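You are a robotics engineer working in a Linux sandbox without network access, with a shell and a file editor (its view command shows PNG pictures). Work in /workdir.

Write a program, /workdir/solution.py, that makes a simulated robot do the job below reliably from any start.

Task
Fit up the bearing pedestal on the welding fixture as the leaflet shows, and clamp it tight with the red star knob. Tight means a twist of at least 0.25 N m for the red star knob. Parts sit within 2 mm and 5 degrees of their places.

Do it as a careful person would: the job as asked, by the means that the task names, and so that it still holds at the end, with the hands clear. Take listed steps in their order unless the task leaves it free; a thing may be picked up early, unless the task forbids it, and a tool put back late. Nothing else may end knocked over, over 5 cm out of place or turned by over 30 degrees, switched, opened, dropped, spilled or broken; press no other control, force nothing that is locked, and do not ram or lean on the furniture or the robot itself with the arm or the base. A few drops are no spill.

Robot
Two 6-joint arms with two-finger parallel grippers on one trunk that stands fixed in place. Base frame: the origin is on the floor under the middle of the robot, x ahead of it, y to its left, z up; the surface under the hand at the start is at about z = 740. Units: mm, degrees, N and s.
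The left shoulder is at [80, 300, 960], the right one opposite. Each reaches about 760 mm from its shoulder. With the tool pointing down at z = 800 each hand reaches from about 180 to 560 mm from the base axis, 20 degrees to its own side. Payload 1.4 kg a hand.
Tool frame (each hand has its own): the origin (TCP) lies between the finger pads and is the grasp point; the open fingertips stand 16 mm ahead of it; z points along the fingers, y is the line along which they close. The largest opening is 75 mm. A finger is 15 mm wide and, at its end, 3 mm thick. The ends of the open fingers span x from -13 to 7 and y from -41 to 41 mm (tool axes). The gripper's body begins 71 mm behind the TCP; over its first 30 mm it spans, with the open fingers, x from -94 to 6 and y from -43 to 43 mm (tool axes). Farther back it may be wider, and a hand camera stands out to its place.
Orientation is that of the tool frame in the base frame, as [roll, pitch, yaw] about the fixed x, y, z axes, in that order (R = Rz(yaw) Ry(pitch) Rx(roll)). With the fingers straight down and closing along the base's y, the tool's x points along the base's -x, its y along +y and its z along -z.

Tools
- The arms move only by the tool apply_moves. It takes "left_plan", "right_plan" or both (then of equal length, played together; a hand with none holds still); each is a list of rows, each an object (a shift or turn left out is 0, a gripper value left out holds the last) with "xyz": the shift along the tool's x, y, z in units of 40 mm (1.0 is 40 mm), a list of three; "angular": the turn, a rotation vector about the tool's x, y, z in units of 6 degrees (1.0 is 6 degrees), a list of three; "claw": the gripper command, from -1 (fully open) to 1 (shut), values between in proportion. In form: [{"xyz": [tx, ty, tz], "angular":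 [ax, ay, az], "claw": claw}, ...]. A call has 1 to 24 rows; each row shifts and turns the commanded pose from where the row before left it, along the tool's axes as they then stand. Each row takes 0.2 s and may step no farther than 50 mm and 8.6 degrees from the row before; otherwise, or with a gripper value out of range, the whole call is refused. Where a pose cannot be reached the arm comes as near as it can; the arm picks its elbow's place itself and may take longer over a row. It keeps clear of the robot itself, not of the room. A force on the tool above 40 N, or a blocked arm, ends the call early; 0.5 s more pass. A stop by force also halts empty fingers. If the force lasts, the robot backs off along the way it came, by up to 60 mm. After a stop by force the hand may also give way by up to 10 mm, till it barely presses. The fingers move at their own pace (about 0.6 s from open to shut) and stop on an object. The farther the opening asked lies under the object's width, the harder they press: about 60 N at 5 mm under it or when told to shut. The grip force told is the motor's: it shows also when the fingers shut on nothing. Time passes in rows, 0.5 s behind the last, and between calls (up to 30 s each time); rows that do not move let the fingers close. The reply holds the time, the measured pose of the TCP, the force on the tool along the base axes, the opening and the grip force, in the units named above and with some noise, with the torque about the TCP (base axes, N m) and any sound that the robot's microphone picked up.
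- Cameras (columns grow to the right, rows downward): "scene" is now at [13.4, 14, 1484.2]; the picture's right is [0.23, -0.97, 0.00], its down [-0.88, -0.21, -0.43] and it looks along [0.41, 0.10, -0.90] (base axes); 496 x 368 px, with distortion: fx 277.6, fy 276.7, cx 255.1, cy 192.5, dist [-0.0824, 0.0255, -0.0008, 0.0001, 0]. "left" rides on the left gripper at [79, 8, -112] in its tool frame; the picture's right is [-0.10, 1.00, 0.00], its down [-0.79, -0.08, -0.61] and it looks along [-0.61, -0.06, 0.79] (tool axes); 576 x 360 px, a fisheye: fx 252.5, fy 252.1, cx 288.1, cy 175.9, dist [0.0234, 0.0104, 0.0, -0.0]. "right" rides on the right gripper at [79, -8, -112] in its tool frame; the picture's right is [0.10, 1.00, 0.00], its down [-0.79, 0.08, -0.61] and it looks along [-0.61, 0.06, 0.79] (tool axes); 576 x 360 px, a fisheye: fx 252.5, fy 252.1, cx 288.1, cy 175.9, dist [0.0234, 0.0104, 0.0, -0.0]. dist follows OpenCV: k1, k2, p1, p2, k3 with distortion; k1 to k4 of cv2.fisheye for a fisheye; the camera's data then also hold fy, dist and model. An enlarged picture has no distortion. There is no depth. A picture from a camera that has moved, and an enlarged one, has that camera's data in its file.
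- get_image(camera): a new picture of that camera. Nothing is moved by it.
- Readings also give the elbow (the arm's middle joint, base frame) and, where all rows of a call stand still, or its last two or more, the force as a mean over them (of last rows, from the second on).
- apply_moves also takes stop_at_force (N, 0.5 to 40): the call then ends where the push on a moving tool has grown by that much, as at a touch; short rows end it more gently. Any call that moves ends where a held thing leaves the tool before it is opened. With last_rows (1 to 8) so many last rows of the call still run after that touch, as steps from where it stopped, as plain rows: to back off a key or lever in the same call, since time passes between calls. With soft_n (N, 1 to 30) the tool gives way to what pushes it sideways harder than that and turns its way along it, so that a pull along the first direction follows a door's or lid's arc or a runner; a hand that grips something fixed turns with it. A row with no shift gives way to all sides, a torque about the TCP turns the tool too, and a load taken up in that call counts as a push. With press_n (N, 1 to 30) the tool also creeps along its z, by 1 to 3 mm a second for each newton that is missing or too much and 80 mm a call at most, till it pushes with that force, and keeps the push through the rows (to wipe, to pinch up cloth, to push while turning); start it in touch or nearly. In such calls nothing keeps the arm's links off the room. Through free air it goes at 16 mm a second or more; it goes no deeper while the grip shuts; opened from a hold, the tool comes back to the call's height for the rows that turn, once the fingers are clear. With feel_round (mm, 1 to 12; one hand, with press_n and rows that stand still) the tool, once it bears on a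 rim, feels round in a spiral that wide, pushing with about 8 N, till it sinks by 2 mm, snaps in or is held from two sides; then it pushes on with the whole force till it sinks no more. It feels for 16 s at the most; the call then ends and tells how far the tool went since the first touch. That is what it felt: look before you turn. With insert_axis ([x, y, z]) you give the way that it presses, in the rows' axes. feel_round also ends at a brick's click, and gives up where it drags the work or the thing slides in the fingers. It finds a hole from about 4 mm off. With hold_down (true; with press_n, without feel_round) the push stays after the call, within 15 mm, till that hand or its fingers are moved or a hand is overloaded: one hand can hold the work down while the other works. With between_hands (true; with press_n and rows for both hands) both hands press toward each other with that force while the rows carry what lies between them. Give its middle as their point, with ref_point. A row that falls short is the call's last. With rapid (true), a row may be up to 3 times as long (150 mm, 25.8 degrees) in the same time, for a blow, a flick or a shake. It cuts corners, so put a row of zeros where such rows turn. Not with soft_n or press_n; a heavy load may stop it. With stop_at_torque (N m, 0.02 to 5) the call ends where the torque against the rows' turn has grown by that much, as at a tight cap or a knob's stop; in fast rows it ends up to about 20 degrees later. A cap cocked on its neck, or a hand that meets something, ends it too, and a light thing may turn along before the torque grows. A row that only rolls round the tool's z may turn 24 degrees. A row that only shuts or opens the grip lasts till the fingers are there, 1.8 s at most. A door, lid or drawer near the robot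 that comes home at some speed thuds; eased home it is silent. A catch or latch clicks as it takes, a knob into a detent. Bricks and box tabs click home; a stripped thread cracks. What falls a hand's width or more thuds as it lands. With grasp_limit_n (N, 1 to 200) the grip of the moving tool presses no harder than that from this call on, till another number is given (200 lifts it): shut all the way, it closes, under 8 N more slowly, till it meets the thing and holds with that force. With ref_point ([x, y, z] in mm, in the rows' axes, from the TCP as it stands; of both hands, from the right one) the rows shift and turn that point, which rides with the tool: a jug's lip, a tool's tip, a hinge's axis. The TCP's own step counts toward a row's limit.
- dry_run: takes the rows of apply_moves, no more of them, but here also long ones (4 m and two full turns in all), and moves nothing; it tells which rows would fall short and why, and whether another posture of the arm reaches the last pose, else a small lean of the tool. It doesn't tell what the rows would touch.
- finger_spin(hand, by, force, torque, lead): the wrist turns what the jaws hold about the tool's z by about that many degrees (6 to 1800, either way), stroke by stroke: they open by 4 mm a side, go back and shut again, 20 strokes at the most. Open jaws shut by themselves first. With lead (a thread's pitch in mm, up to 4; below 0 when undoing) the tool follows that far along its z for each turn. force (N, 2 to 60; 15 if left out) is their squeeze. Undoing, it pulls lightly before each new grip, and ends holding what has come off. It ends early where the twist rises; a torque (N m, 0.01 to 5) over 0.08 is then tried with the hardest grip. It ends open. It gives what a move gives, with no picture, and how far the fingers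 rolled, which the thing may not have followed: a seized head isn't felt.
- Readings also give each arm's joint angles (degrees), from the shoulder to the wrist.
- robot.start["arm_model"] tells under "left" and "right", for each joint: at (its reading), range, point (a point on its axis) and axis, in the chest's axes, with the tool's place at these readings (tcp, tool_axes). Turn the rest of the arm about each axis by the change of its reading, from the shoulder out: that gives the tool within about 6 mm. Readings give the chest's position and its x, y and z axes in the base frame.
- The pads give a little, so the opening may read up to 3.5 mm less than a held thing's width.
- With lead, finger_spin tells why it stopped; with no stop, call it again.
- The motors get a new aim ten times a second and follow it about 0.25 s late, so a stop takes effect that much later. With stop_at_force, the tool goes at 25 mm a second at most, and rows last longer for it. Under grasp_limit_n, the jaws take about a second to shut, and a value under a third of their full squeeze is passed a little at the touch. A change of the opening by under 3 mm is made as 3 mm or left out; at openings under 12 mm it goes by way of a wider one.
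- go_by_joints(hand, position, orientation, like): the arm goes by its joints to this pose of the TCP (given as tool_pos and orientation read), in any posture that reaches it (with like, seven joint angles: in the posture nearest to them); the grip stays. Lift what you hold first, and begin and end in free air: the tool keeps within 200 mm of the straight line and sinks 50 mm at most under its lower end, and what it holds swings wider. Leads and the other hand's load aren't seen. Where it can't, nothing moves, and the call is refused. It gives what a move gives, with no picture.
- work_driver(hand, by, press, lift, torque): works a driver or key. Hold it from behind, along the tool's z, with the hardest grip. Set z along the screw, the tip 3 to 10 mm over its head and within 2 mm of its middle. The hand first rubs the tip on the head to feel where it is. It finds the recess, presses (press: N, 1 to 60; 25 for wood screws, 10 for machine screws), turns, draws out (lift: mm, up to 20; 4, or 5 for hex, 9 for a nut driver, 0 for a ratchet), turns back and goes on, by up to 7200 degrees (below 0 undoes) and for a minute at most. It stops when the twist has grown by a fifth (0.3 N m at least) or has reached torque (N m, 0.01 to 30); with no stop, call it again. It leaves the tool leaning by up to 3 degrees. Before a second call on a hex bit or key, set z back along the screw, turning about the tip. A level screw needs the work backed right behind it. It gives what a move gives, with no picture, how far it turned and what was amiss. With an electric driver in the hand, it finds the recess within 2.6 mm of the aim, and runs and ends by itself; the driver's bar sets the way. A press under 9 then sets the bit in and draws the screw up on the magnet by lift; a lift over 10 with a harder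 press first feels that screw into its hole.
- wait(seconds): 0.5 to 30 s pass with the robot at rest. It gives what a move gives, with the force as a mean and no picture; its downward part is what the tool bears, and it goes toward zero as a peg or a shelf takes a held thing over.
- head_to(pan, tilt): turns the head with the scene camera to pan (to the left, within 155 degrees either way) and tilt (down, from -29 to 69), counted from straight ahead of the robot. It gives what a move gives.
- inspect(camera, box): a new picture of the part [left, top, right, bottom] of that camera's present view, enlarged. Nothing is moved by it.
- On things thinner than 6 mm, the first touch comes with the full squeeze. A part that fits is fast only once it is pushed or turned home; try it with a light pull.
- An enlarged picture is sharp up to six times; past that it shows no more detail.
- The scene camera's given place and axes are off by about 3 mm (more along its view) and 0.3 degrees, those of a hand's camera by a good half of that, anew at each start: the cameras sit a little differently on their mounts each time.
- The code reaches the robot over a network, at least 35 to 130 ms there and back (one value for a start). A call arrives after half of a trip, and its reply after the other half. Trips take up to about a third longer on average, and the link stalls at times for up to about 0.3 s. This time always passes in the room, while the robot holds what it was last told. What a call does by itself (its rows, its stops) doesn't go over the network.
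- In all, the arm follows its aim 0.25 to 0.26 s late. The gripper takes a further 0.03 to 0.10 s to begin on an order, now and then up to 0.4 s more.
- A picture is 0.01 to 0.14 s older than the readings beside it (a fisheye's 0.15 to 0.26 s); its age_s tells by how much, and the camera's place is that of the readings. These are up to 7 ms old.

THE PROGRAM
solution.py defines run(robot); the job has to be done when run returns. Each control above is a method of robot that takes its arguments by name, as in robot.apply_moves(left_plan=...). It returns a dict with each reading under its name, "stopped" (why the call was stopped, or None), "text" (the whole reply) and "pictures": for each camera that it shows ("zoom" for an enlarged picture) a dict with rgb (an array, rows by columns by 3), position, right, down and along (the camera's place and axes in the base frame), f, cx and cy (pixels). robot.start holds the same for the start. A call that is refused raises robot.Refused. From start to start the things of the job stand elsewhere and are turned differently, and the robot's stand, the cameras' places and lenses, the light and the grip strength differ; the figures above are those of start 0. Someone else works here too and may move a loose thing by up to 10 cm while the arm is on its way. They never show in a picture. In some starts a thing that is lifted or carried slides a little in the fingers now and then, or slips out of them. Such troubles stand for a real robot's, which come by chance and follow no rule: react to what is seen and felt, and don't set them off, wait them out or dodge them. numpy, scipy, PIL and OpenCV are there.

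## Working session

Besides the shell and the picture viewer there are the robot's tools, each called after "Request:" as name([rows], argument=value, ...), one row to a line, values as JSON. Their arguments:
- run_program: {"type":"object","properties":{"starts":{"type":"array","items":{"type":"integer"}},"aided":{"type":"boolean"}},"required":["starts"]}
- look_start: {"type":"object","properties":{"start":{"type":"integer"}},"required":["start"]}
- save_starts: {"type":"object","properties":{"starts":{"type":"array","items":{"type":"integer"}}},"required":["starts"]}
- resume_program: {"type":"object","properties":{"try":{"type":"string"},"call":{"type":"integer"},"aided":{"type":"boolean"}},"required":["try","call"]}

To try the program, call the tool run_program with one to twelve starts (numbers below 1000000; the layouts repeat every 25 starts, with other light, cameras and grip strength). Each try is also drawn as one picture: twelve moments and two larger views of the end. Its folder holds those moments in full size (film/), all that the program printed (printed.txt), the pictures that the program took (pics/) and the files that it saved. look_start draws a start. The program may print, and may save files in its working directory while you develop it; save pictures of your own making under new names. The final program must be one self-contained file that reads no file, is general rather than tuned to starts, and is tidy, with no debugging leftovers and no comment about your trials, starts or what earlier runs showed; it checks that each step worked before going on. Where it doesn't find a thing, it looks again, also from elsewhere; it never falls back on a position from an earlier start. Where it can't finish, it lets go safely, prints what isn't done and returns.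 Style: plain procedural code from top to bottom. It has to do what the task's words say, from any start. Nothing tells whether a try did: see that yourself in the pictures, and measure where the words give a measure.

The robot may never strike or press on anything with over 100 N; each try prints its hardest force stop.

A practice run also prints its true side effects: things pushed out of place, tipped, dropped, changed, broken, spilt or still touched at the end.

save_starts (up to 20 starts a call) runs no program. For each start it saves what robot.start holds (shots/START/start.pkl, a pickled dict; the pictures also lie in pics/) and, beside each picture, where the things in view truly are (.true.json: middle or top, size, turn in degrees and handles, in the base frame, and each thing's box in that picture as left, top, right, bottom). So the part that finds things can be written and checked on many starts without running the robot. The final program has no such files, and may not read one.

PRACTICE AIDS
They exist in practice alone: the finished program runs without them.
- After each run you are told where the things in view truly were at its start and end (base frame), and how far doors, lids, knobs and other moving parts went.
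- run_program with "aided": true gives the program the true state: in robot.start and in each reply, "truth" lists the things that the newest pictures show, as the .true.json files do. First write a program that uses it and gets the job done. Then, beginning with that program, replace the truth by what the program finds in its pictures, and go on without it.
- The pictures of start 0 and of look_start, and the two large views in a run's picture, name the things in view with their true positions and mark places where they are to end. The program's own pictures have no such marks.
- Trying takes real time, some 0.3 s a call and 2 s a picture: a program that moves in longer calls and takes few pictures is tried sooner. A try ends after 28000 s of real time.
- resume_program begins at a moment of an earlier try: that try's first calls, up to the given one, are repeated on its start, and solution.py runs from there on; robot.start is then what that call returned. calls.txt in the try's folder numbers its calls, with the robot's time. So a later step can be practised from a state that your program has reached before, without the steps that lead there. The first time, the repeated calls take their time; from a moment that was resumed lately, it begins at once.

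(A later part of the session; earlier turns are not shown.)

Request:
run_program(starts=[6,7,9,10,11,13,15,29])

```text
start 6: the program ran to its end; ended at 1708 s after 1010 calls; force stops 0; side effects: none; picture: runs/025_start6/film.png
truly, at the start (base frame, mm): locating pin middle [468.0, 48.0, 762.0], turned 55.0 degrees; locating pin middle [487.0, -398.0, 762.0], turned -125.0 degrees; foot plate middle [562.0, 246.0, 763.0], turned -127.0 degrees; top plate middle [639.0, 188.0, 763.0], turned -127.0 degrees; side plate middle [573.0, -295.0, 774.0], turned -87.0 degrees; cross web middle [481.0, -300.0, 769.0], turned -87.0 degrees; side plate middle [618.0, -293.0, 774.0], turned -87.0 degrees; cross web middle [527.0, -298.0, 769.0], turned -87.0 degrees; turned boss middle [366.0, 27.0, 751.0], turned 106.0 degrees; copper clamp pad middle [412.0, -192.0, 745.0], turned -76.0 degrees; red star knob middle [415.0, 123.0, 753.0], turned -89.0 degrees; pin holder middle [415.0, -305.0, 751.0], turned -90.0 degrees; new tip middle [480.0, 390.0, 767.0], turned -90.0 degrees; tip holder middle [480.0, 390.0, 747.0], turned -90.0 degrees; plate holder middle [550.0, -297.0, 749.0], turned -87.0 degrees; gas nozzle middle [480.0, 540.0, 856.0], turned -90.0 degrees
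truly, at the end (base frame, mm): foot plate middle [570.0, -60.0, 789.0], turned -90.0 degrees; top plate middle [571.0, -59.0, 843.0], turned -90.0 degrees; side plate middle [553.0, -59.0, 816.0], turned -90.0 degrees; cross web middle [571.0, -87.0, 816.0], turned -1.0 degrees; cross web middle [571.0, -32.0, 816.0], turned 0.0 degrees; turned boss middle [571.0, -60.0, 851.0], turned 45.0 degrees; copper clamp pad middle [571.0, -59.0, 867.0], turned -6.0 degrees; red star knob middle [570.0, -60.0, 885.0], turned -103.0 degrees; rusty flat bar middle [93.0, -791.0, 826.0], turned -86.0 degrees; rusty flat bar middle [165.0, -792.0, 826.0], turned -88.0 degrees; rusty flat bar middle [237.0, -789.0, 826.0], turned -88.0 degrees; rusty flat bar middle [307.0, -791.0, 826.0], turned -93.0 degrees; gas nozzle middle [480.0, 540.0, 856.0], turned -90.0 degrees
.....................................................................
...................................................................................................
...................................................................................................
...................................................................................................
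...................................................................................................
...................................................................................................
...................................................................................................
...................................................................................................
...................................................................................................
...................................................................................................
...................................................................................................
...................................................................................................
...................................................................................................
...................................................................................................
...................................................................................................
...................................................................................................
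...................................................................................................
...................................................................................................
...................................................................................................
...................................................................................................
...................................................................................................
...................................................................................................
...................................................................................................
...................................................................................................
...................................................................................................
 END 1010 real 1638 fitted 12

start 7: the program ran to its end; ended at 1291 s after 744 calls; force stops 0; side effects: none; picture: runs/025_start7/film.png
truly, at the start (base frame, mm): locating pin middle [341.0, -107.0, 762.0], turned -98.0 degrees; locating pin middle [292.0, -309.0, 762.0], turned -36.0 degrees; foot plate middle [511.0, 263.0, 763.0], turned -94.0 degrees; top plate middle [607.0, 256.0, 763.0], turned -94.0 degrees; side plate middle [579.0, -267.0, 774.0], turned -119.0 degrees; cross web middle [499.0, -223.0, 769.0], turned -119.0 degrees; side plate middle [620.0, -290.0, 774.0], turned -119.0 degrees; cross web middle [539.0, -245.0, 769.0], turned -119.0 degrees; turned boss middle [400.0, -60.0, 751.0], turned 37.0 degrees; copper clamp pad middle [470.0, 141.0, 745.0], turned -105.0 degrees; red star knob middle [358.0, 140.0, 753.0], turned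 -111.0 degrees; pin holder middle [365.0, -255.0, 751.0], turned -90.0 degrees; new tip middle [430.0, 440.0, 767.0], turned -90.0 degrees; tip holder middle [430.0, 440.0, 747.0], turned -90.0 degrees; plate holder middle [559.0, -256.0, 749.0], turned -119.0 degrees; plate rest middle [559.0, 260.0, 750.0], turned -94.0 degrees
truly, at the end (base frame, mm): locating pin middle [520.0, 40.0, 781.0], turned -129.0 degrees; foot plate middle [521.0, -10.0, 789.0], turned -90.0 degrees; top plate middle [521.0, -10.0, 843.0], turned -90.0 degrees; side plate middle [503.0, -10.0, 816.0], turned -90.0 degrees; cross web middle [521.0, -37.0, 816.0], turned 0.0 degrees; side plate middle [539.0, -10.0, 816.0], turned -90.0 degrees; cross web middle [521.0, 17.0, 816.0], turned 0.0 degrees; turned boss middle [521.0, -10.0, 851.0], turned 67.0 degrees; copper clamp pad middle [520.0, -11.0, 867.0], turned -55.0 degrees; red star knob middle [520.0, -10.0, 885.0], turned -168.0 degrees; rusty flat bar middle [115.0, -742.0, 826.0], turned -88.0 degrees; rusty flat bar middle [43.0, -741.0, 826.0], turned -86.0 degrees; rusty flat bar middle [187.0, -739.0, 826.0], turned -88.0 degrees; rusty flat bar middle [257.0, -741.0, 826.0], turned -93.0 degrees; gas nozzle middle [430.0, 590.0, 856.0], turned -90.0 degrees; dull steel handle middle [177.0, -1002.0, 870.0], turned -73.0 degrees
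......................................................................
...................................................................................................
...................................................................................................
...................................................................................................
...................................................................................................
...................................................................................................
...................................................................................................
...................................................................................................
...................................................................................................
...................................................................................................
...................................................................................................
...................................................................................................
...................................................................................................
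...................................................................................................
...................................................................................................
...................................................................................................
...................................................................................................
...................................................................................................
...................................................................................................
...................................................................................................
...................................................................................................
...................................................................................................
...................................................................................................
...................................................................................................
...................................................................................................
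 END 744 real 1368 fitted 12

start 9: the program ran to its end; ended at 1409 s after 798 calls; force stops 0; side effects: none; picture: runs/025_start9/film.png
truly, at the start (base frame, mm): locating pin middle [266.0, -118.0, 762.0], turned -16.0 degrees; locating pin middle [662.0, -327.0, 762.0], turned 95.0 degrees; foot plate middle [555.0, 177.0, 763.0], turned -92.0 degrees; top plate middle [651.0, 174.0, 763.0], turned -92.0 degrees; side plate middle [527.0, -347.0, 774.0], turned -80.0 degrees; cross web middle [436.0, -362.0, 769.0], turned -80.0 degrees; side plate middle [572.0, -339.0, 774.0], turned -80.0 degrees; cross web middle [482.0, -355.0, 769.0], turned -80.0 degrees; turned boss middle [410.0, -53.0, 751.0], turned 145.0 degrees; copper clamp pad middle [383.0, -153.0, 745.0], turned -86.0 degrees; red star knob middle [318.0, 88.0, 753.0], turned -80.0 degrees; new tip middle [430.0, 340.0, 767.0], turned -90.0 degrees; tip holder middle [430.0, 340.0, 747.0], turned -90.0 degrees; pin holder middle [365.0, -355.0, 751.0], turned -90.0 degrees; plate holder middle [504.0, -351.0, 749.0], turned -80.0 degrees; burnt tip middle [430.0, 490.0, 869.0], turned -90.0 degrees
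truly, at the end (base frame, mm): locating pin middle [520.0, -60.0, 781.0], turned 96.0 degrees; foot plate middle [521.0, -110.0, 789.0], turned -90.0 degrees; top plate middle [521.0, -110.0, 843.0], turned -90.0 degrees; side plate middle [503.0, -110.0, 816.0], turned -90.0 degrees; side plate middle [539.0, -110.0, 816.0], turned -90.0 degrees; cross web middle [521.0, -83.0, 816.0], turned 0.0 degrees; turned boss middle [521.0, -110.0, 851.0], turned 145.0 degrees; copper clamp pad middle [520.0, -109.0, 867.0], turned -146.0 degrees; red star knob middle [520.0, -110.0, 885.0], turned -113.0 degrees; rusty flat bar middle [115.0, -842.0, 826.0], turned -88.0 degrees; rusty flat bar middle [43.0, -841.0, 826.0], turned -86.0 degrees; rusty flat bar middle [187.0, -839.0, 826.0], turned -88.0 degrees; rusty flat bar middle [257.0, -841.0, 826.0], turned -93.0 degrees; gas nozzle middle [430.0, 490.0, 856.0], turned -90.0 degrees
......................................................................
...................................................................................................
...................................................................................................
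...................................................................................................
...................................................................................................
...................................................................................................
...................................................................................................
...................................................................................................
...................................................................................................
...................................................................................................
...................................................................................................
...................................................................................................
...................................................................................................
...................................................................................................
...................................................................................................
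...................................................................................................
...................................................................................................
...................................................................................................
...................................................................................................
...................................................................................................
...................................................................................................
...................................................................................................
...................................................................................................
...................................................................................................
...................................................................................................
 END 798 real 1465 fitted 12

start 10: the program ran to its end; ended at 659 s after 400 calls; force stops 1, the hardest at 40 N; side effects: wf cap is still touched; picture: runs/025_start10/film.png
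truly, at the start (base frame, mm): locating pin middle [432.0, -111.0, 762.0], turned 70.0 degrees; locating pin middle [649.0, -158.0, 762.0], turned 107.0 degrees; foot plate middle [426.0, 220.0, 763.0], turned -98.0 degrees; top plate middle [521.0, 206.0, 763.0], turned -98.0 degrees; side plate middle [547.0, -296.0, 774.0], turned -96.0 degrees; cross web middle [456.0, -286.0, 769.0], turned -96.0 degrees; side plate middle [593.0, -301.0, 774.0], turned -96.0 degrees; cross web middle [502.0, -291.0, 769.0], turned -96.0 degrees; turned boss middle [297.0, 204.0, 751.0], turned -172.0 degrees; copper clamp pad middle [313.0, 83.0, 745.0], turned -99.0 degrees; red star knob middle [351.0, -15.0, 753.0], turned 123.0 degrees; pin holder middle [365.0, -305.0, 751.0], turned -90.0 degrees; new tip middle [430.0, 390.0, 767.0], turned -90.0 degrees; tip holder middle [430.0, 390.0, 747.0], turned -90.0 degrees; plate rest middle [473.0, 213.0, 750.0], turned -98.0 degrees; plate holder middle [525.0, -294.0, 749.0], turned -96.0 degrees
truly, at the end (base frame, mm): locating pin middle [520.0, -10.0, 781.0], turned -12.0 degrees; locating pin middle [520.0, -110.0, 781.0], turned 148.0 degrees; foot plate middle [520.0, -60.0, 789.0], turned -90.0 degrees; top plate middle [525.0, -62.0, 865.0], turned -90.0 degrees; side plate middle [502.0, -60.0, 816.0], turned -90.0 degrees; cross web middle [521.0, -87.0, 816.0], turned 0.0 degrees; side plate middle [538.0, -60.0, 816.0], turned -90.0 degrees; cross web middle [521.0, -33.0, 816.0], turned 0.0 degrees; turned boss middle [297.0, 204.0, 751.0], turned -172.0 degrees; copper clamp pad middle [313.0, 83.0, 745.0], turned -99.0 degrees; red star knob middle [351.0, -15.0, 753.0], turned 123.0 degrees; plate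 holder middle [525.0, -294.0, 749.0], turned -96.0 degrees; pedestal leaflet middle [794.0, 36.0, 873.0], turned -90.0 degrees; plate rest middle [473.0, 213.0, 750.0], turned -98.0 degrees; pin holder middle [365.0, -305.0, 751.0], turned -90.0 degrees; gas nozzle middle [430.0, 540.0, 856.0], turned -90.0 degrees
........................................................................
...................................................................................................
...................................................................................................
...................................................................................................
...................................................................................................
...................................................................................................
...................................................................................................
...................................................................................................
...................................................................................................
...................................................................................................
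...................................................................................................
...................................................................................................
...................................................................................................
...................................................................................................
...................................................................................................
...................................................................................................
...................................................................................................
...................................................................................................
...................................................................................................
...................................................................................................
...................................................................................................
...................................................................................................
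...................................................................................................
...................................................................................................
...................................................................................................
 END 400 real 710 fitted 7

start 11: the program ran to its end; ended at 1142 s after 682 calls; force stops 0; side effects: none; picture: runs/025_start11/film.png
truly, at the start (base frame, mm): locating pin middle [559.0, -74.0, 762.0], turned 7.0 degrees; locating pin middle [362.0, -97.0, 762.0], turned 176.0 degrees; foot plate middle [430.0, 119.0, 763.0], turned -116.0 degrees; top plate middle [516.0, 76.0, 763.0], turned -116.0 degrees; side plate middle [527.0, -362.0, 774.0], turned -81.0 degrees; cross web middle [436.0, -376.0, 769.0], turned -81.0 degrees; side plate middle [573.0, -355.0, 774.0], turned -81.0 degrees; cross web middle [482.0, -369.0, 769.0], turned -81.0 degrees; turned boss middle [341.0, -32.0, 751.0], turned 134.0 degrees; copper clamp pad middle [277.0, 207.0, 745.0], turned -149.0 degrees; red star knob middle [268.0, -137.0, 753.0], turned 99.0 degrees; new tip middle [380.0, 340.0, 767.0], turned -90.0 degrees; tip holder middle [380.0, 340.0, 747.0], turned -90.0 degrees; burnt tip middle [380.0, 490.0, 869.0], turned -90.0 degrees; gas nozzle middle [380.0, 490.0, 856.0], turned -90.0 degrees; scrap tray middle [540.0, 350.0, 754.0], turned -90.0 degrees
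truly, at the end (base frame, mm): locating pin middle [470.0, -60.0, 781.0], turned -133.0 degrees; foot plate middle [470.0, -110.0, 789.0], turned -90.0 degrees; top plate middle [471.0, -109.0, 843.0], turned -91.0 degrees; side plate middle [452.0, -109.0, 816.0], turned -91.0 degrees; cross web middle [470.0, -137.0, 816.0], turned -1.0 degrees; side plate middle [488.0, -110.0, 816.0], turned -91.0 degrees; cross web middle [471.0, -83.0, 816.0], turned -1.0 degrees; turned boss middle [471.0, -109.0, 851.0], turned 124.0 degrees; copper clamp pad middle [470.0, -109.0, 867.0], turned 170.0 degrees; red star knob middle [470.0, -110.0, 885.0], turned 20.0 degrees; rusty flat bar middle [65.0, -842.0, 826.0], turned -88.0 degrees; rusty flat bar middle [137.0, -839.0, 826.0], turned -88.0 degrees; rusty flat bar middle [-7.0, -841.0, 826.0], turned -86.0 degrees; rusty flat bar middle [207.0, -841.0, 826.0], turned -93.0 degrees; gas nozzle middle [380.0, 490.0, 856.0], turned -90.0 degrees; pin holder middle [315.0, -355.0, 751.0], turned -90.0 degrees
......................................................................
...................................................................................................
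...................................................................................................
...................................................................................................
...................................................................................................
...................................................................................................
...................................................................................................
...................................................................................................
...................................................................................................
...................................................................................................
...................................................................................................
...................................................................................................
...................................................................................................
...................................................................................................
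...................................................................................................
...................................................................................................
...................................................................................................
...................................................................................................
...................................................................................................
...................................................................................................
...................................................................................................
...................................................................................................
...................................................................................................
...................................................................................................
...................................................................................................
 END 682 real 1262 fitted 12

start 13: the program ran to its end; ended at 168 s after 112 calls; force stops 0; side effects: none; picture: runs/025_start13/film.png
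truly, at the start (base frame, mm): locating pin middle [559.0, -21.0, 762.0], turned -107.0 degrees; locating pin middle [620.0, 1.0, 762.0], turned 68.0 degrees; foot plate middle [353.0, 323.0, 763.0], turned -83.0 degrees; top plate middle [448.0, 334.0, 763.0], turned -83.0 degrees; side plate middle [498.0, -249.0, 774.0], turned -96.0 degrees; cross web middle [407.0, -239.0, 769.0], turned -96.0 degrees; side plate middle [544.0, -255.0, 774.0], turned -96.0 degrees; cross web middle [453.0, -244.0, 769.0], turned -96.0 degrees; turned boss middle [342.0, 44.0, 751.0], turned 152.0 degrees; copper clamp pad middle [261.0, -93.0, 745.0], turned 39.0 degrees; red star knob middle [592.0, 294.0, 753.0], turned 45.0 degrees; plate rest middle [401.0, 329.0, 750.0], turned -83.0 degrees; plate holder middle [476.0, -247.0, 749.0], turned -96.0 degrees; pin holder middle [315.0, -205.0, 751.0], turned -90.0 degrees; new tip middle [380.0, 490.0, 767.0], turned -90.0 degrees; tip holder middle [380.0, 490.0, 747.0], turned -90.0 degrees
truly, at the end (base frame, mm): locating pin middle [559.0, -21.0, 762.0], turned -107.0 degrees; locating pin middle [594.0, 67.0, 753.0], turned 38.0 degrees; foot plate middle [353.0, 323.0, 763.0], turned -83.0 degrees; top plate middle [448.0, 334.0, 763.0], turned -83.0 degrees; side plate middle [498.0, -249.0, 774.0], turned -96.0 degrees; cross web middle [407.0, -239.0, 769.0], turned -96.0 degrees; side plate middle [544.0, -255.0, 774.0], turned -96.0 degrees; cross web middle [453.0, -244.0, 769.0], turned -96.0 degrees; turned boss middle [342.0, 44.0, 751.0], turned 152.0 degrees; copper clamp pad middle [261.0, -93.0, 745.0], turned 39.0 degrees; red star knob middle [592.0, 294.0, 753.0], turned 45.0 degrees; rusty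 flat bar middle [65.0, -692.0, 826.0], turned -88.0 degrees; rusty flat bar middle [137.0, -689.0, 826.0], turned -88.0 degrees; rusty flat bar middle [-7.0, -691.0, 826.0], turned -86.0 degrees; rusty flat bar middle [207.0, -691.0, 826.0], turned -93.0 degrees; gas nozzle middle [380.0, 640.0, 856.0], turned -90.0 degrees
........................................................................
...................................................................................................
...................................................................................................
...................................................................................................
...................................................................................................
...................................................................................................
...................................................................................................
...................................................................................................
...................................................................................................
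...................................................................................................
...................................................................................................
...................................................................................................
...................................................................................................
...................................................................................................
...................................................................................................
...................................................................................................
...................................................................................................
...................................................................................................
...................................................................................................
...................................................................................................
...................................................................................................
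...................................................................................................
...................................................................................................
...................................................................................................
...................................................................................................
 END 112 real 193 fitted 0

start 15: the program ran to its end; ended at 287 s after 196 calls; force stops 0; side effects: none; picture: runs/025_start15/film.png
truly, at the start (base frame, mm): locating pin middle [378.0, -405.0, 762.0], turned -174.0 degrees; locating pin middle [606.0, -383.0, 762.0], turned 132.0 degrees; foot plate middle [470.0, 257.0, 763.0], turned -122.0 degrees; top plate middle [551.0, 206.0, 763.0], turned -122.0 degrees; side plate middle [521.0, -285.0, 774.0], turned -87.0 degrees; cross web middle [429.0, -290.0, 769.0], turned -87.0 degrees; side plate middle [567.0, -283.0, 774.0], turned -87.0 degrees; cross web middle [475.0, -288.0, 769.0], turned -87.0 degrees; turned boss middle [374.0, 17.0, 751.0], turned -150.0 degrees; copper clamp pad middle [337.0, -68.0, 745.0], turned 79.0 degrees; red star knob middle [301.0, 134.0, 753.0], turned -24.0 degrees; pin holder middle [365.0, -305.0, 751.0], turned -90.0 degrees; new tip middle [430.0, 390.0, 767.0], turned -90.0 degrees; tip holder middle [430.0, 390.0, 747.0], turned -90.0 degrees; plate holder middle [498.0, -287.0, 749.0], turned -87.0 degrees; plate rest middle [511.0, 231.0, 750.0], turned -122.0 degrees
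truly, at the end (base frame, mm): locating pin middle [520.0, -110.0, 781.0], turned 146.0 degrees; locating pin middle [520.0, -10.0, 781.0], turned 102.0 degrees; foot plate middle [463.0, 217.0, 762.0], turned -121.0 degrees; top plate middle [551.0, 206.0, 763.0], turned -122.0 degrees; side plate middle [521.0, -285.0, 774.0], turned -87.0 degrees; cross web middle [429.0, -290.0, 769.0], turned -87.0 degrees; side plate middle [567.0, -283.0, 774.0], turned -87.0 degrees; cross web middle [475.0, -288.0, 769.0], turned -87.0 degrees; turned boss middle [374.0, 17.0, 751.0], turned -150.0 degrees; copper clamp pad middle [337.0, -68.0, 745.0], turned 79.0 degrees; red star knob middle [301.0, 134.0, 753.0], turned -24.0 degrees; rusty flat bar middle [115.0, -792.0, 826.0], turned -88.0 degrees; rusty flat bar middle [43.0, -791.0, 826.0], turned -86.0 degrees; rusty flat bar middle [187.0, -789.0, 826.0], turned -88.0 degrees; rusty flat bar middle [257.0, -791.0, 826.0], turned -93.0 degrees; gas nozzle middle [430.0, 540.0, 856.0], turned -90.0 degrees
........................................................................
...................................................................................................
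...................................................................................................
...................................................................................................
...................................................................................................
...................................................................................................
...................................................................................................
...................................................................................................
...................................................................................................
...................................................................................................
...................................................................................................
...................................................................................................
...................................................................................................
...................................................................................................
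...................................................................................................
...................................................................................................
...................................................................................................
...................................................................................................
...................................................................................................
...................................................................................................
...................................................................................................
...................................................................................................
...................................................................................................
...................................................................................................
...................................................................................................
 END 196 real 318 fitted 2

start 29: the program ran to its end; ended at 260 s after 186 calls; force stops 0; side effects: none; picture: runs/025_start29/film.png
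truly, at the start (base frame, mm): locating pin middle [364.0, -178.0, 762.0], turned 43.0 degrees; locating pin middle [567.0, -224.0, 762.0], turned 8.0 degrees; foot plate middle [420.0, 220.0, 763.0], turned -72.0 degrees; top plate middle [512.0, 249.0, 763.0], turned -72.0 degrees; side plate middle [511.0, -352.0, 774.0], turned -110.0 degrees; cross web middle [425.0, -320.0, 769.0], turned -110.0 degrees; side plate middle [555.0, -368.0, 774.0], turned -110.0 degrees; cross web middle [468.0, -336.0, 769.0], turned -110.0 degrees; turned boss middle [588.0, 93.0, 751.0], turned -40.0 degrees; copper clamp pad middle [568.0, 8.0, 745.0], turned -159.0 degrees; red star knob middle [255.0, 175.0, 753.0], turned -66.0 degrees; new tip middle [380.0, 390.0, 767.0], turned -90.0 degrees; pin holder middle [315.0, -305.0, 751.0], turned -90.0 degrees; tip holder middle [380.0, 390.0, 747.0], turned -90.0 degrees; plate rest middle [466.0, 234.0, 750.0], turned -72.0 degrees; plate holder middle [490.0, -344.0, 749.0], turned -110.0 degrees
truly, at the end (base frame, mm): locating pin middle [470.0, -110.0, 781.0], turned -28.0 degrees; locating pin middle [470.0, -10.0, 781.0], turned 78.0 degrees; foot plate middle [423.0, 216.0, 763.0], turned -73.0 degrees; top plate middle [512.0, 249.0, 763.0], turned -72.0 degrees; side plate middle [511.0, -352.0, 774.0], turned -110.0 degrees; cross web middle [425.0, -320.0, 769.0], turned -110.0 degrees; side plate middle [555.0, -368.0, 774.0], turned -110.0 degrees; cross web middle [468.0, -336.0, 769.0], turned -110.0 degrees; turned boss middle [588.0, 93.0, 751.0], turned -40.0 degrees; copper clamp pad middle [568.0, 8.0, 745.0], turned -159.0 degrees; red star knob middle [255.0, 175.0, 753.0], turned -66.0 degrees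; rusty flat bar middle [65.0, -792.0, 826.0], turned -88.0 degrees; rusty flat bar middle [137.0, -789.0, 826.0], turned -88.0 degrees; rusty flat bar middle [-7.0, -791.0, 826.0], turned -86.0 degrees; rusty flat bar middle [207.0, -791.0, 826.0], turned -93.0 degrees; gas nozzle middle [380.0, 540.0, 856.0], turned -90.0 degrees
........................................................................
...................................................................................................
...................................................................................................
...................................................................................................
...................................................................................................
...................................................................................................
...................................................................................................
...................................................................................................
...................................................................................................
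...................................................................................................
...................................................................................................
...................................................................................................
...................................................................................................
...................................................................................................
...................................................................................................
...................................................................................................
...................................................................................................
...................................................................................................
...................................................................................................
...................................................................................................
...................................................................................................
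...................................................................................................
...................................................................................................
...................................................................................................
...................................................................................................
 END 186 real 292 fitted 2
```

```bash
cd /workdir; ls; ls dev; wc -l dev/*.py solution.py; cat build.sh; ls runs | tail -20
```

```text
build.sh
dev
dev_024
pics
runs
shots
solution.py
start0
base.py
dbg.py
edge.py
find.py
geo.py
head.py
ins.py
job.py
kin.py
knob.py
layouts.py
lib.py
meas.py
models.py
mont.py
move.py
names.py
off.py
plan.py
seek.py
top.py
track.py
vm.py
    39 dev/base.py
    62 dev/dbg.py
   276 dev/edge.py
    70 dev/find.py
    97 dev/geo.py
     1 dev/head.py
    16 dev/ins.py
   182 dev/job.py
    99 dev/kin.py
    95 dev/knob.py
    17 dev/layouts.py
    11 dev/lib.py
    42 dev/meas.py
    80 dev/models.py
    17 dev/mont.py
   206 dev/move.py
    14 dev/names.py
    18 dev/off.py
   193 dev/plan.py
    44 dev/seek.py
    92 dev/top.py
   148 dev/track.py
    11 dev/vm.py
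  1669 solution.py
  3499 total
#!/bin/bash
# no argument: the clean file. With "dev" or a file: debug wrappers (and that file) appended.
cd /workdir/dev
python3 - "$1" <<'P'
import re,sys,os,ast
s=''.join(open(f'/workdir/dev/{f}.py').read().rstrip()+'\n\n\n' for f in 'head geo edge models kin track find plan move seek job knob top'.split()).strip()+'\n'
a=sys.argv[1]
if a:
    s+=open('dbg.py').read()+(open(a).read() if os.path.exists(a) else '')
else:
    s=re.sub(r'(?m)^\s*?say\(.*\n','',s)
ast.parse(s)
open('/workdir/solution.py','w').write(s)
P
018_start0
019_start0
020_start0
021_start0
022_start0
023_start0
024_start1
024_start3
024_start4
024_start5
024_start7
024_start8
025_start10
025_start11
025_start13
025_start15
025_start29
025_start6
025_start7
025_start9
```

```bash
cd /workdir/dev; cat head.py geo.py edge.py models.py
```

```text
"""Fits up the bearing pedestal on the welding fixture and clamps it with the star knob."""
import functools

import cv2
import numpy as np
from scipy.spatial.transform import Rotation

# ---------------------------------------------------------------- poses


def turn(vector):
    """Rotation matrix of a rotation vector in degrees."""
    return cv2.Rodrigues(np.radians(np.array(vector, float)))[0]


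def turn_vector(R):
    return Rotation.from_matrix(R).as_rotvec(degrees=True)


def pose(p=(0, 0, 0), R=np.eye(3)):
    T = np.eye(4)
    T[:3, :3] = R
    T[:3, 3] = p
    return T


def flat_pose(x, y, z, yaw=0.0):
    return pose((x, y, z), turn((0, 0, yaw)))


def inv(T):
    return pose(-T[:3, :3].T @ T[:3, 3], T[:3, :3].T)


def carry(T, points):
    return np.asarray(points, float) @ T[:3, :3].T + T[:3, 3]


def nudged(T, step):
    """T shifted (mm) and turned (degrees) along and about its own axes."""
    return T @ pose(step[:3], turn(step[3:]))


def shifted(T, step):
    """T shifted and turned about its origin along the outer axes."""
    return pose(T[:3, 3] + step[:3], turn(step[3:]) @ T[:3, :3])


def raised(T, height):
    return pose((0, 0, height)) @ T


def gap(A, B):
    """Shift and turn from A to B in the outer frame."""
    return np.r_[B[:3, 3] - A[:3, 3], turn_vector(B[:3, :3] @ A[:3, :3].T)]


def yaw_of(T):
    return np.degrees(np.arctan2(T[1, 0], T[0, 0]))


def lean_of(T):
    return np.degrees(np.arccos(np.clip(T[2, 2], -1, 1)))


def unit(v):
    return v / (np.linalg.norm(v, axis=-1, keepdims=True) + 1e-12)


norm = np.linalg.norm

# ---------------------------------------------------------------- cameras


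def camera_pose(pic):
    u, _, vt = np.linalg.svd(np.column_stack([pic["right"], pic["down"], pic["along"]]))
    return pose(pic["position"], u @ vt)


def project(pic, P):
    """Pixels of points given in the camera's frame."""
    model = pic.get("model")
    if model == "fisheye":
        k = pic["dist"]
        r = np.hypot(P[..., 0], P[..., 1]) + 1e-9
        a = np.arctan2(r, P[..., 2])
        scale = a * (1 + k[0] * a**2 + k[1] * a**4 + k[2] * a**6 + k[3] * a**8) / r
        x, y = P[..., 0] * scale, P[..., 1] * scale
    else:
        z = np.maximum(P[..., 2], 1e-3)
        x, y = P[..., 0] / z, P[..., 1] / z
        if model == "radial":
            k1, k2, p1, p2, k3 = pic["dist"]
            s = np.minimum(x * x + y * y, 4.0)
            g = 1 + k1 * s + k2 * s**2 + k3 * s**3
            x, y = (x * g + 2 * p1 * x * y + p2 * (s + 2 * x * x),
                    y * g + 2 * p2 * x * y + p1 * (s + 2 * y * y))
    return np.stack([pic["f"] * x + pic["cx"], pic.get("fy", pic["f"]) * y + pic["cy"]], -1)
# ---------------------------------------------------------------- solids
# A model is a list of prisms. A prism holds its edges, with the normals of the
# two faces that meet there, and a raster of its cross-section for hiding.

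RASTER = 4.0


def circle(r, x=0.0, y=0.0, n=48):
    a = np.arange(n) * 2 * np.pi / n
    return np.column_stack([x + r * np.cos(a), y + r * np.sin(a)])


def oblong(w, d, x=0.0, y=0.0):
    return np.array([[-w, -d], [w, -d], [w, d], [-w, d]]) / 2 + (x, y)


def mirrored(half):
    """Closed outline from its right half, listed from the bottom up."""
    half = np.array(half, float)
    return np.vstack([half, half[::-1] * (-1, 1)])


def prism(outline, z0, z1, holes=(), narrowed=None, frame=np.eye(4), rims=(1, 1), bores=True):
    core = outline if narrowed is None else narrowed
    edges = []
    for k, loop in enumerate([outline] + [h[::-1] for h in holes]):
        n = len(loop)
        low = np.column_stack([loop, np.full(n, z0)])
        top = np.column_stack([loop if k else core, np.full(n, z1)])
        side = unit(np.cross(np.roll(low, -1, 0) - low, top - low))
        before = np.roll(side, 1, 0)
        up = np.tile([0.0, 0.0, 1.0], (n, 1))
        sharp = np.ones((n, 1))
        if rims[1]:
            edges.append(np.hstack([top, np.roll(top, -1, 0), side, up, sharp]))
        if k == 0 or bores:
            if rims[0]:
                edges.append(np.hstack([low, np.roll(low, -1, 0), side, -up, sharp]))
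            edges.append(np.hstack([low, top, side, before, (side * before).sum(1, keepdims=True) < 0.3]))
    e = np.vstack(edges)
    R = frame[:3, :3]
    e = np.hstack([carry(frame, e[:, :3]), carry(frame, e[:, 3:6]), e[:, 6:9] @ R.T, e[:, 9:12] @ R.T, e[:, 12:]])
    lo, hi = core.min(0), core.max(0)
    section = np.zeros(np.ceil((hi - lo) * RASTER).astype(int)[::-1] + 2, np.uint8)
    cv2.fillPoly(section, [np.round((p - lo) * RASTER).astype(np.int32) for p in [core, *holes]], 1)
    section = cv2.erode(section, np.ones((3, 3)), borderValue=0)
    return dict(edges=e, into=inv(frame), lo=np.r_[lo, z0] + 0.15, hi=np.r_[hi, z1] - 0.15, section=section)


def placed(model, T):
    """The model moved by T."""
    R = T[:3, :3]
    moved = []
    for s in model:
        e = s["edges"]
        e = np.hstack([carry(T, e[:, :3]), carry(T, e[:, 3:6]), e[:, 6:9] @ R.T, e[:, 9:12] @ R.T, e[:, 12:]])
        moved.append(dict(s, edges=e, into=s["into"] @ inv(T)))
    return moved


def inside(solid, q):
    """Whether points, given in the solid's own frame, lie in its cross-section."""
    cell = np.round((q[..., :2] - solid["lo"][:2] + 0.15) * RASTER).astype(int)
    h, w = solid["section"].shape
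    return solid["section"][np.clip(cell[..., 1], 0, h - 1), np.clip(cell[..., 0], 0, w - 1)] > 0


def hidden(solids, eye, points):
    out = np.zeros(len(points), bool)
    for s in solids:
        p = carry(s["into"], points)
        d = carry(s["into"], eye) - p + 1e-9
        a, b = (s["lo"] - p) / d, (s["hi"] - p) / d
        near = np.maximum(np.minimum(a, b).max(1), 0.0)
        far = np.minimum(np.maximum(a, b).min(1), 1.0)
        k = np.flatnonzero((near < far) & ~out)
        if len(k):
            t = near[k, None] + (far - near)[k, None] * np.linspace(0, 1, 20)
            out[k] = inside(s, p[k, None] + t[..., None] * d[k, None]).any(1)
    return out


def visible_edges(pic, model, seen_as, screens=(), spacing=5.0, margin=3):
    """Points on the model's visible edges, with the edges' directions.

    seen_as is the model's pose in the camera's frame; screens are solids in that frame."""
    eye = inv(seen_as)[:3, 3]
    e = np.vstack([s["edges"] for s in model])
    view = unit(eye - (e[:, :3] + e[:, 3:6]) / 2)
    f1, f2 = (view * e[:, 6:9]).sum(1), (view * e[:, 9:12]).sum(1)
    ids = np.flatnonzero(np.where(e[:, 12] > 0, np.maximum(f1, f2) > 0, f1 * f2 < 0))
    a, b = e[ids, :3], e[ids, 3:6]
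    length = norm(project(pic, carry(seen_as, a)) - project(pic, carry(seen_as, b)), axis=1)
    total = np.cumsum(np.minimum(length, 1500))
    at = np.arange(spacing / 2, total[-1], spacing)
    k = np.searchsorted(total, at)
    part = 1 - (total[k] - at) / np.minimum(length, 1500)[k]
    points, along = a[k] + part[:, None] * (b - a)[k], unit(b - a)[k]
    P = carry(seen_as, points)
    uv = project(pic, P)
    h, w = pic["rgb"].shape[:2]
    ok = (P[:, 2] > 10) & (uv > margin).all(1) & (uv < (w - 1 - margin, h - 1 - margin)).all(1)
    ok[ok] = ~hidden(model, eye, points[ok])
    ok[ok] = ~hidden(screens, np.zeros(3), P[ok])
    return points[ok], along[ok], ids[k][ok], part[ok]


# ---------------------------------------------------------------- fitting models to pictures


def tones(pic, blur):
    """The picture, smoothed, on a scale where dark and bright edges count alike."""
    if ("tones", blur) not in pic:
        pic["tones", blur] = cv2.GaussianBlur(np.sqrt(pic["rgb"].astype(np.float32) + 6), (0, 0), blur)
    return pic["tones", blur]


def across(pic, seen_as, points, along):
    uv = project(pic, carry(seen_as, points))
    t = unit(project(pic, carry(seen_as, points + 0.1 * along)) - uv)
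    return uv, np.column_stack([-t[:, 1], t[:, 0]])


def levers(pic, seen_as, points, uv, normal):
    """How far edge points move across their edges for a step of the pose."""
    moved = [project(pic, carry(nudged(seen_as, d), points)) - uv for d in 0.01 * np.eye(6)]
    return np.column_stack([(m * normal).sum(1) * 100 for m in moved])


def worth(J):
    """Weights under which the few edge points that alone fix some part of the pose count for more."""
    own = ((J @ np.linalg.inv(J.T @ J + np.eye(6))) * J).sum(1)
    return own + 0.5 * own.mean()


def edge_profile(pic, uv, normal, reach, blur=0.8):
    """Strength of the step in tone at each whole pixel along the normals."""
    s = np.arange(-reach - 1, reach + 2, dtype=np.float32)
    tangent = normal[:, ::-1] * (1, -1)
    total = 0
    for side in (-2, 0, 2):
        at = ((uv + side * tangent)[:, None] + s[None, :, None] * normal[:, None]).astype(np.float32)
        total = total + cv2.remap(tones(pic, blur), at, None, cv2.INTER_LINEAR, borderMode=cv2.BORDER_REPLICATE)
    return norm(total[:, 2:] - total[:, :-2], axis=2) / 3


def nearest_edges(pic, uv, normal, reach, floor=0.35):
    """Offset to the likeliest picture edge along each normal, and its weight."""
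    g = edge_profile(pic, uv, normal, reach + 1)
    left, mid, right = g[:, :-2], g[:, 1:-1], g[:, 2:]
    s = np.arange(-reach, reach + 1)
    peak = (mid >= left) & (mid > right) & (mid > floor)
    merit = peak * mid / (mid + 3 * floor) / (1 + (s / (0.6 * reach)) ** 2)
    i, k = np.arange(len(uv)), merit.argmax(1)
    bend = np.minimum(left[i, k] - 2 * mid[i, k] + right[i, k], -1e-6)
    offset = s[k] + np.clip(0.5 * (left[i, k] - right[i, k]) / bend, -0.5, 0.5)
    return offset, peak[i, k] * mid[i, k] / (mid[i, k] + 2 * floor)


def edge_maps(pic, slack):
    """For eight directions: how surely an edge of that direction lies within slack pixels."""
    if "sharp maps" not in pic:
        t = tones(pic, 1.0)
        gx, gy = cv2.Sobel(t, -1, 1, 0) / 4, cv2.Sobel(t, -1, 0, 1) / 4
        xx, xy, yy = (gx * gx).sum(2), (gx * gy).sum(2), (gy * gy).sum(2)
        pic["sharp maps"] = []
        for a in np.arange(8) * np.pi / 8:
            c, s = float(np.cos(a)), float(np.sin(a))
            power = np.maximum(c * c * xx + 2 * c * s * xy + s * s * yy, 0)
            m = np.maximum(np.sqrt(power) - 2 * np.sqrt(np.maximum(xx + yy - power, 0)) - 0.25, 0)
            pic["sharp maps"].append(m / (m + 0.5))
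    if ("maps", slack) not in pic:
        disc = cv2.getStructuringElement(cv2.MORPH_ELLIPSE, (2 * slack - 1, 2 * slack - 1))
        wide = [cv2.GaussianBlur(cv2.dilate(m, disc), (0, 0), 0.5 * slack + 0.3) for m in pic["sharp maps"]]
        pic["maps", slack] = np.array([m - 0.6 * cv2.blur(m, (8 * slack + 15, 8 * slack + 15)) for m in wide])
    return pic["maps", slack]


def edge_score(maps, uv, normal, weights=None):
    """For each row of pixels, how well edges with these normals lie there."""
    way = np.round(np.arctan2(normal[..., 1], normal[..., 0]) * 8 / np.pi).astype(int) % 8
    u, v = np.round(uv).astype(int).transpose(2, 0, 1)
    _, h, w = maps.shape
    seen = (u >= 0) & (u < w) & (v >= 0) & (v < h)
    return np.average(maps[way, v.clip(0, h - 1), u.clip(0, w - 1)] * seen, 1, weights)


def search(pic, model, guess, spread, screens=(), keep=3):
    """The poses near guess that best lay the model's edges on the picture's.

    spread is the guess's covariance along and about the model's axes."""
    points, along, _, _ = visible_edges(pic, model, guess, screens)
    if len(points) < 12:
        return [guess]
    points, along = points[::len(points) // 200 + 1], along[::len(points) // 200 + 1]
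    uv, normal = across(pic, guess, points, along)
    root = np.linalg.cholesky(spread + 1e-8 * np.eye(6))
    wander = max(norm(project(pic, carry(nudged(guess, r), points)) - uv, axis=1).mean() for r in root.T)
    if wander < 1.5:
        return [guess]
    rng, weights = np.random.default_rng(0), worth(levers(pic, guess, points, uv, normal))
    z = rng.normal(size=(int(np.clip(200 * wander, 600, 4000)), 6)) * 1.3
    z[0] = 0
    for slack in [s for s in (10, 6, 3) if s < wander * 0.7] + [2, 1]:
        x = z @ root.T
        R = guess[:3, :3] @ Rotation.from_rotvec(x[:, 3:], degrees=True).as_matrix()
        P = points @ R.transpose(0, 2, 1) + carry(guess, x[:, :3])[:, None]
        at = project(pic, P)
        t = project(pic, P + 0.1 * along @ R.transpose(0, 2, 1)) - at
        score = edge_score(edge_maps(pic, slack), at, t[..., ::-1] * (-1, 1), weights)
        order = np.argsort(0.003 * (z * z).sum(1) - score)
        best = []
        while len(order) and len(best) < 12:
            best.append(order[0])
            order = order[norm(at[order, ::10] - at[order[0], ::10], axis=2).mean(1) > 1.5 * slack]
        found = [nudged(guess, x[k]) for k in best[:keep]]
        sizes = rng.choice([0.3, 0.6, 1.2], size=(len(best), 120, 1)) * min(slack / wander, 0.6)
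        sizes[:, 0] = 0
        z = (z[best][:, None] + sizes * rng.normal(size=(len(best), 120, 6))).reshape(-1, 6)
    return found


def step_between(A, B):
    """The step that nudges A into B."""
    D = inv(A) @ B
    return np.r_[D[:3, 3], turn_vector(D[:3, :3])]


def refine(pics, model, start, guess, spread, screens=(), reaches=(6, 4, 3, 2, 2)):
    """Fits the model to pictures taken from one place.

    Returns its pose, the information that the edges gave on it, and the share of its edges found."""
    S, prior = start, np.linalg.inv(spread + 1e-8 * np.eye(6))
    info, share = np.zeros((6, 6)), 0.0
    for n, reach in enumerate(reaches):
        if n % 2 == 0:
            samples = [visible_edges(pic, model, S, screens, 4.0)[:2] for pic in pics]
        rows, misses, weights = [], [], []
        for pic, (points, along) in zip(pics, samples):
            if len(points):
                uv, normal = across(pic, S, points, along)
                offset, weight = nearest_edges(pic, uv, normal, reach)
                rows.append(levers(pic, S, points, uv, normal))
                misses.append(offset)
                weights.append(weight)
        if sum(map(len, misses)) < 12:
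            return S, np.zeros((6, 6)), 0.0
        J, miss, weight = np.vstack(rows), np.concatenate(misses), np.concatenate(weights)
        pull, x = step_between(S, guess), np.zeros(6)
        for _ in range(6):
            w = weight / (1 + ((miss - J @ x) / (0.3 * reach)) ** 2) * min(1.0, 12 / np.sqrt(len(miss))) * 0.5
            info = (J.T * w) @ J
            x = np.linalg.solve(info + prior, (J.T * w) @ miss + prior @ pull)
        S = nudged(S, x)
        share = np.average((weight > 0) & (np.abs(miss - J @ x) < 1.2), weights=worth(J))
    return S, info, share


def locate(pics, model, guess, spread, screens=()):
    """Searches the first picture for the model and refines the best finds on all."""
    fits = [refine(pics, model, S, guess, spread, screens) for S in search(pics[0], model, guess, spread, screens)]
    prior = np.linalg.inv(spread + 1e-8 * np.eye(6))
    return max(fits, key=lambda f: f[2] - 0.004 * step_between(guess, f[0]) @ prior @ step_between(guess, f[0]))


def adjoint(T):
    """Turns a step in the frame T into the same step in the outer frame."""
    R, (x, y, z) = T[:3, :3], T[:3, 3]
    lever = np.radians([[0, -z, y], [z, 0, -x], [-y, x, 0]])
    return np.block([[R, lever @ R], [np.zeros((3, 3)), R]])


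def spread_of(shift, angle, about=np.eye(4)):
    """Covariance of a pose that may be off by these shifts and angles in the frame about."""
    A = adjoint(about) * np.r_[np.broadcast_to(shift, 3), np.broadcast_to(angle, 3)]
    return A @ A.T
# ---------------------------------------------------------------- the things
# Each has its origin in the middle of its underside, x along its length and z up.
# The fixture's origin lies in its top face, with y pointing away from the robot.

TABLE = 740.0
STUD_TOP = 106.8
UPRIGHT = pose(R=turn((90, 0, 0)))


def star(lobe_at, lobe, core, n=120):
    a = np.arange(n) * 2 * np.pi / n
    b = (a + np.pi / 6) % (np.pi / 3) - np.pi / 6
    chord = lobe**2 - (lobe_at * np.sin(b)) ** 2
    r = np.maximum(np.where(chord > 0, lobe_at * np.cos(b) + np.sqrt(np.abs(chord)), 0), core)
    return np.column_stack([r * np.cos(a), r * np.sin(a)])


GRID = [circle(8.3, x, y) for x in (-100, -50, 0, 50, 100) for y in (-50, 0, 50) if x or y]
FIXTURE = [prism(oblong(250, 149.6), -32, 0, GRID, bores=False, rims=(0, 1)),
           prism(circle(22.1), 0, 10), prism(circle(4.85, n=36), 10, STUD_TOP, rims=(0, 1))]
PIN = [prism(circle(7.8), 0, 16.6, rims=(1, 0)), prism(circle(12), 16.6, 26.3),
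       prism(circle(6), 26.3, 39, rims=(1, 0)), prism(circle(6), 39, 44, narrowed=circle(3.5), rims=(0, 1))]
FOOT = [prism(oblong(128, 58), 0, 6, [circle(7.2), circle(6.5, 50), circle(6.5, -50)]
              + [oblong(17.2, 7.2, x, y) for x in (-33, 33) for y in (-18, 18)])]
SIDE_PLATE = [prism(mirrored([(25, 5.5), (25, 0), (41, 0), (41, 5.5), (48, 5.5), (40, 53.5), (30.55, 53.5),
                              (30.55, 29.3), (23.45, 29.3), (23.45, 53.5), (13, 53.5), (13, 59)]),
                    -3, 3, frame=UPRIGHT)]
WEB = [prism(mirrored([(14.5, 0), (14.5, 24.7), (21.5, 24.7), (21.5, 0), (29, 0), (29, 48)]), -3, 3, frame=UPRIGHT)]
TOP = [prism(oblong(80, 58), 0, 6, [circle(10.3), oblong(27.1, 7, 0, 18), oblong(27.1, 7, 0, -18)])]
BOSS = [prism(circle(10), 0, 5.3, rims=(1, 0)), prism(circle(17), 5.3, 20.2),
        prism(circle(17), 20.2, 20.8, [circle(6.2)], circle(16.4), rims=(0, 1), bores=False)]
PAD = [prism(circle(20), 0, 9.3), prism(circle(20), 9.3, 9.9, [circle(6.2)], circle(19.4), rims=(0, 1), bores=False)]
KNOB = [prism(circle(11), 0, 13.3, rims=(1, 0)), prism(star(16.1, 7.2, 16.3), 13.3, 24.5),
        prism(star(16.1, 7.2, 16.3), 24.5, 26, [circle(6.95)], star(16.1, 5.7, 14.8), rims=(0, 1), bores=False)]
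RACK = [prism(oblong(120, 180), 0, 18.8, [oblong(98.8, 7.5, 0, 23), oblong(98.8, 7.5, 0, 69),
                                          oblong(61, 7.5, 0, -23), oblong(61, 7.5, 0, -69)], bores=False, rims=(0, 1))]
REST = [prism(oblong(100, 170), 0, 8, rims=(0, 1))] + [prism(oblong(10, 158, x), 8, 20, rims=(0, 1)) for x in (-31, 31)]
PIN_HOLDER = [prism(oblong(110, 50), 0, 22, [circle(8.7, -28.5), circle(8.7, 28.5)], bores=False)]
TIP_HOLDER = [prism(oblong(60, 60), 0, 15), prism(circle(5.5), 15, 49, narrowed=circle(4))]
TRAY = [prism(oblong(100, 80), 0, 28)]

# What stands fixed on the bench with the fixture: its lugs, the welding gun and the leaning leaflets.
FITTINGS = ([prism(oblong(296, 26), -35, -22), prism(oblong(330, 80, -735, -90), -35, 120)]
            + [prism(oblong(1040, 300, -305, 338 + 12 * k), -35, 28 * k - 7) for k in range(10)])

# Colours as log red/green, log green/blue and log brightness against the table, with their spread.
BLACK = (-0.02, -0.07, -0.95), (0.10, 0.10, 0.30)
STEEL = (-0.06, -0.09, -0.45), (0.05, 0.06, 0.40)
GREY = (-0.02, -0.04, -0.80), (0.06, 0.07, 0.55)
WOOD = (0.15, 0.22, -0.10), (0.07, 0.09, 0.40)
BRASS = (0.23, 0.85, -0.45), (0.13, 0.35, 1.00)
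COPPER = (0.45, 0.38, -0.50), (0.15, 0.17, 0.80)
RED = (0.75, 0.03, -0.70), (0.22, 0.13, 0.60)
YELLOW = (0.17, 1.05, 0.10), (0.12, 0.35, 0.60)

# Name: model, colour, and the turn about z after which it looks the same (0 if it is round).
THINGS = {
    "fixture": (FIXTURE, BLACK, 180), "rack": (RACK, WOOD, 360), "rest": (REST, STEEL, 360),
    "pin holder": (PIN_HOLDER, WOOD, 180), "tip holder": (TIP_HOLDER, WOOD, 90), "tray": (TRAY, YELLOW, 180),
    "first pin": (PIN, BRASS, 0), "second pin": (PIN, BRASS, 0), "foot plate": (FOOT, STEEL, 180),
    "first side plate": (SIDE_PLATE, STEEL, 180), "second side plate": (SIDE_PLATE, STEEL, 180),
    "first web": (WEB, STEEL, 180), "second web": (WEB, STEEL, 180), "top plate": (TOP, STEEL, 180),
    "boss": (BOSS, GREY, 0), "pad": (PAD, COPPER, 0), "knob": (KNOB, RED, 60),
}
MODEL, COLOUR, PERIOD = ({name: row[k] for name, row in THINGS.items()} for k in range(3))

# Where the plates wait, in their holders' frames.
HOMES = {
    "rack": {"first side plate": pose((0, 69, 5)), "second side plate": pose((0, 23, 5)),
             "first web": pose((0, -23, 5)), "second web": pose((0, -69, 5))},
    "rest": {"foot plate": pose((0, -48, 20)), "top plate": pose((0, 48, 20))},
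}

# The leaflet's steps in their order, with each part's seat in the fixture's frame.
SEATS = {
    "first pin": pose((-50, 0, -16.6)), "second pin": pose((50, 0, -16.6)), "foot plate": pose((0, 0, 10)),
    "first side plate": pose((0, 18, 10.5)), "second side plate": pose((0, -18, 10.5)),
    "first web": flat_pose(-27, 0, 16, 90), "second web": flat_pose(27, 0, 16, 90),
    "top plate": pose((0, 0, 64)), "boss": pose((0, 0, 65.4)), "pad": pose((0, 0, 86.5)), "knob": pose((0, 0, 96.4)),
}
```

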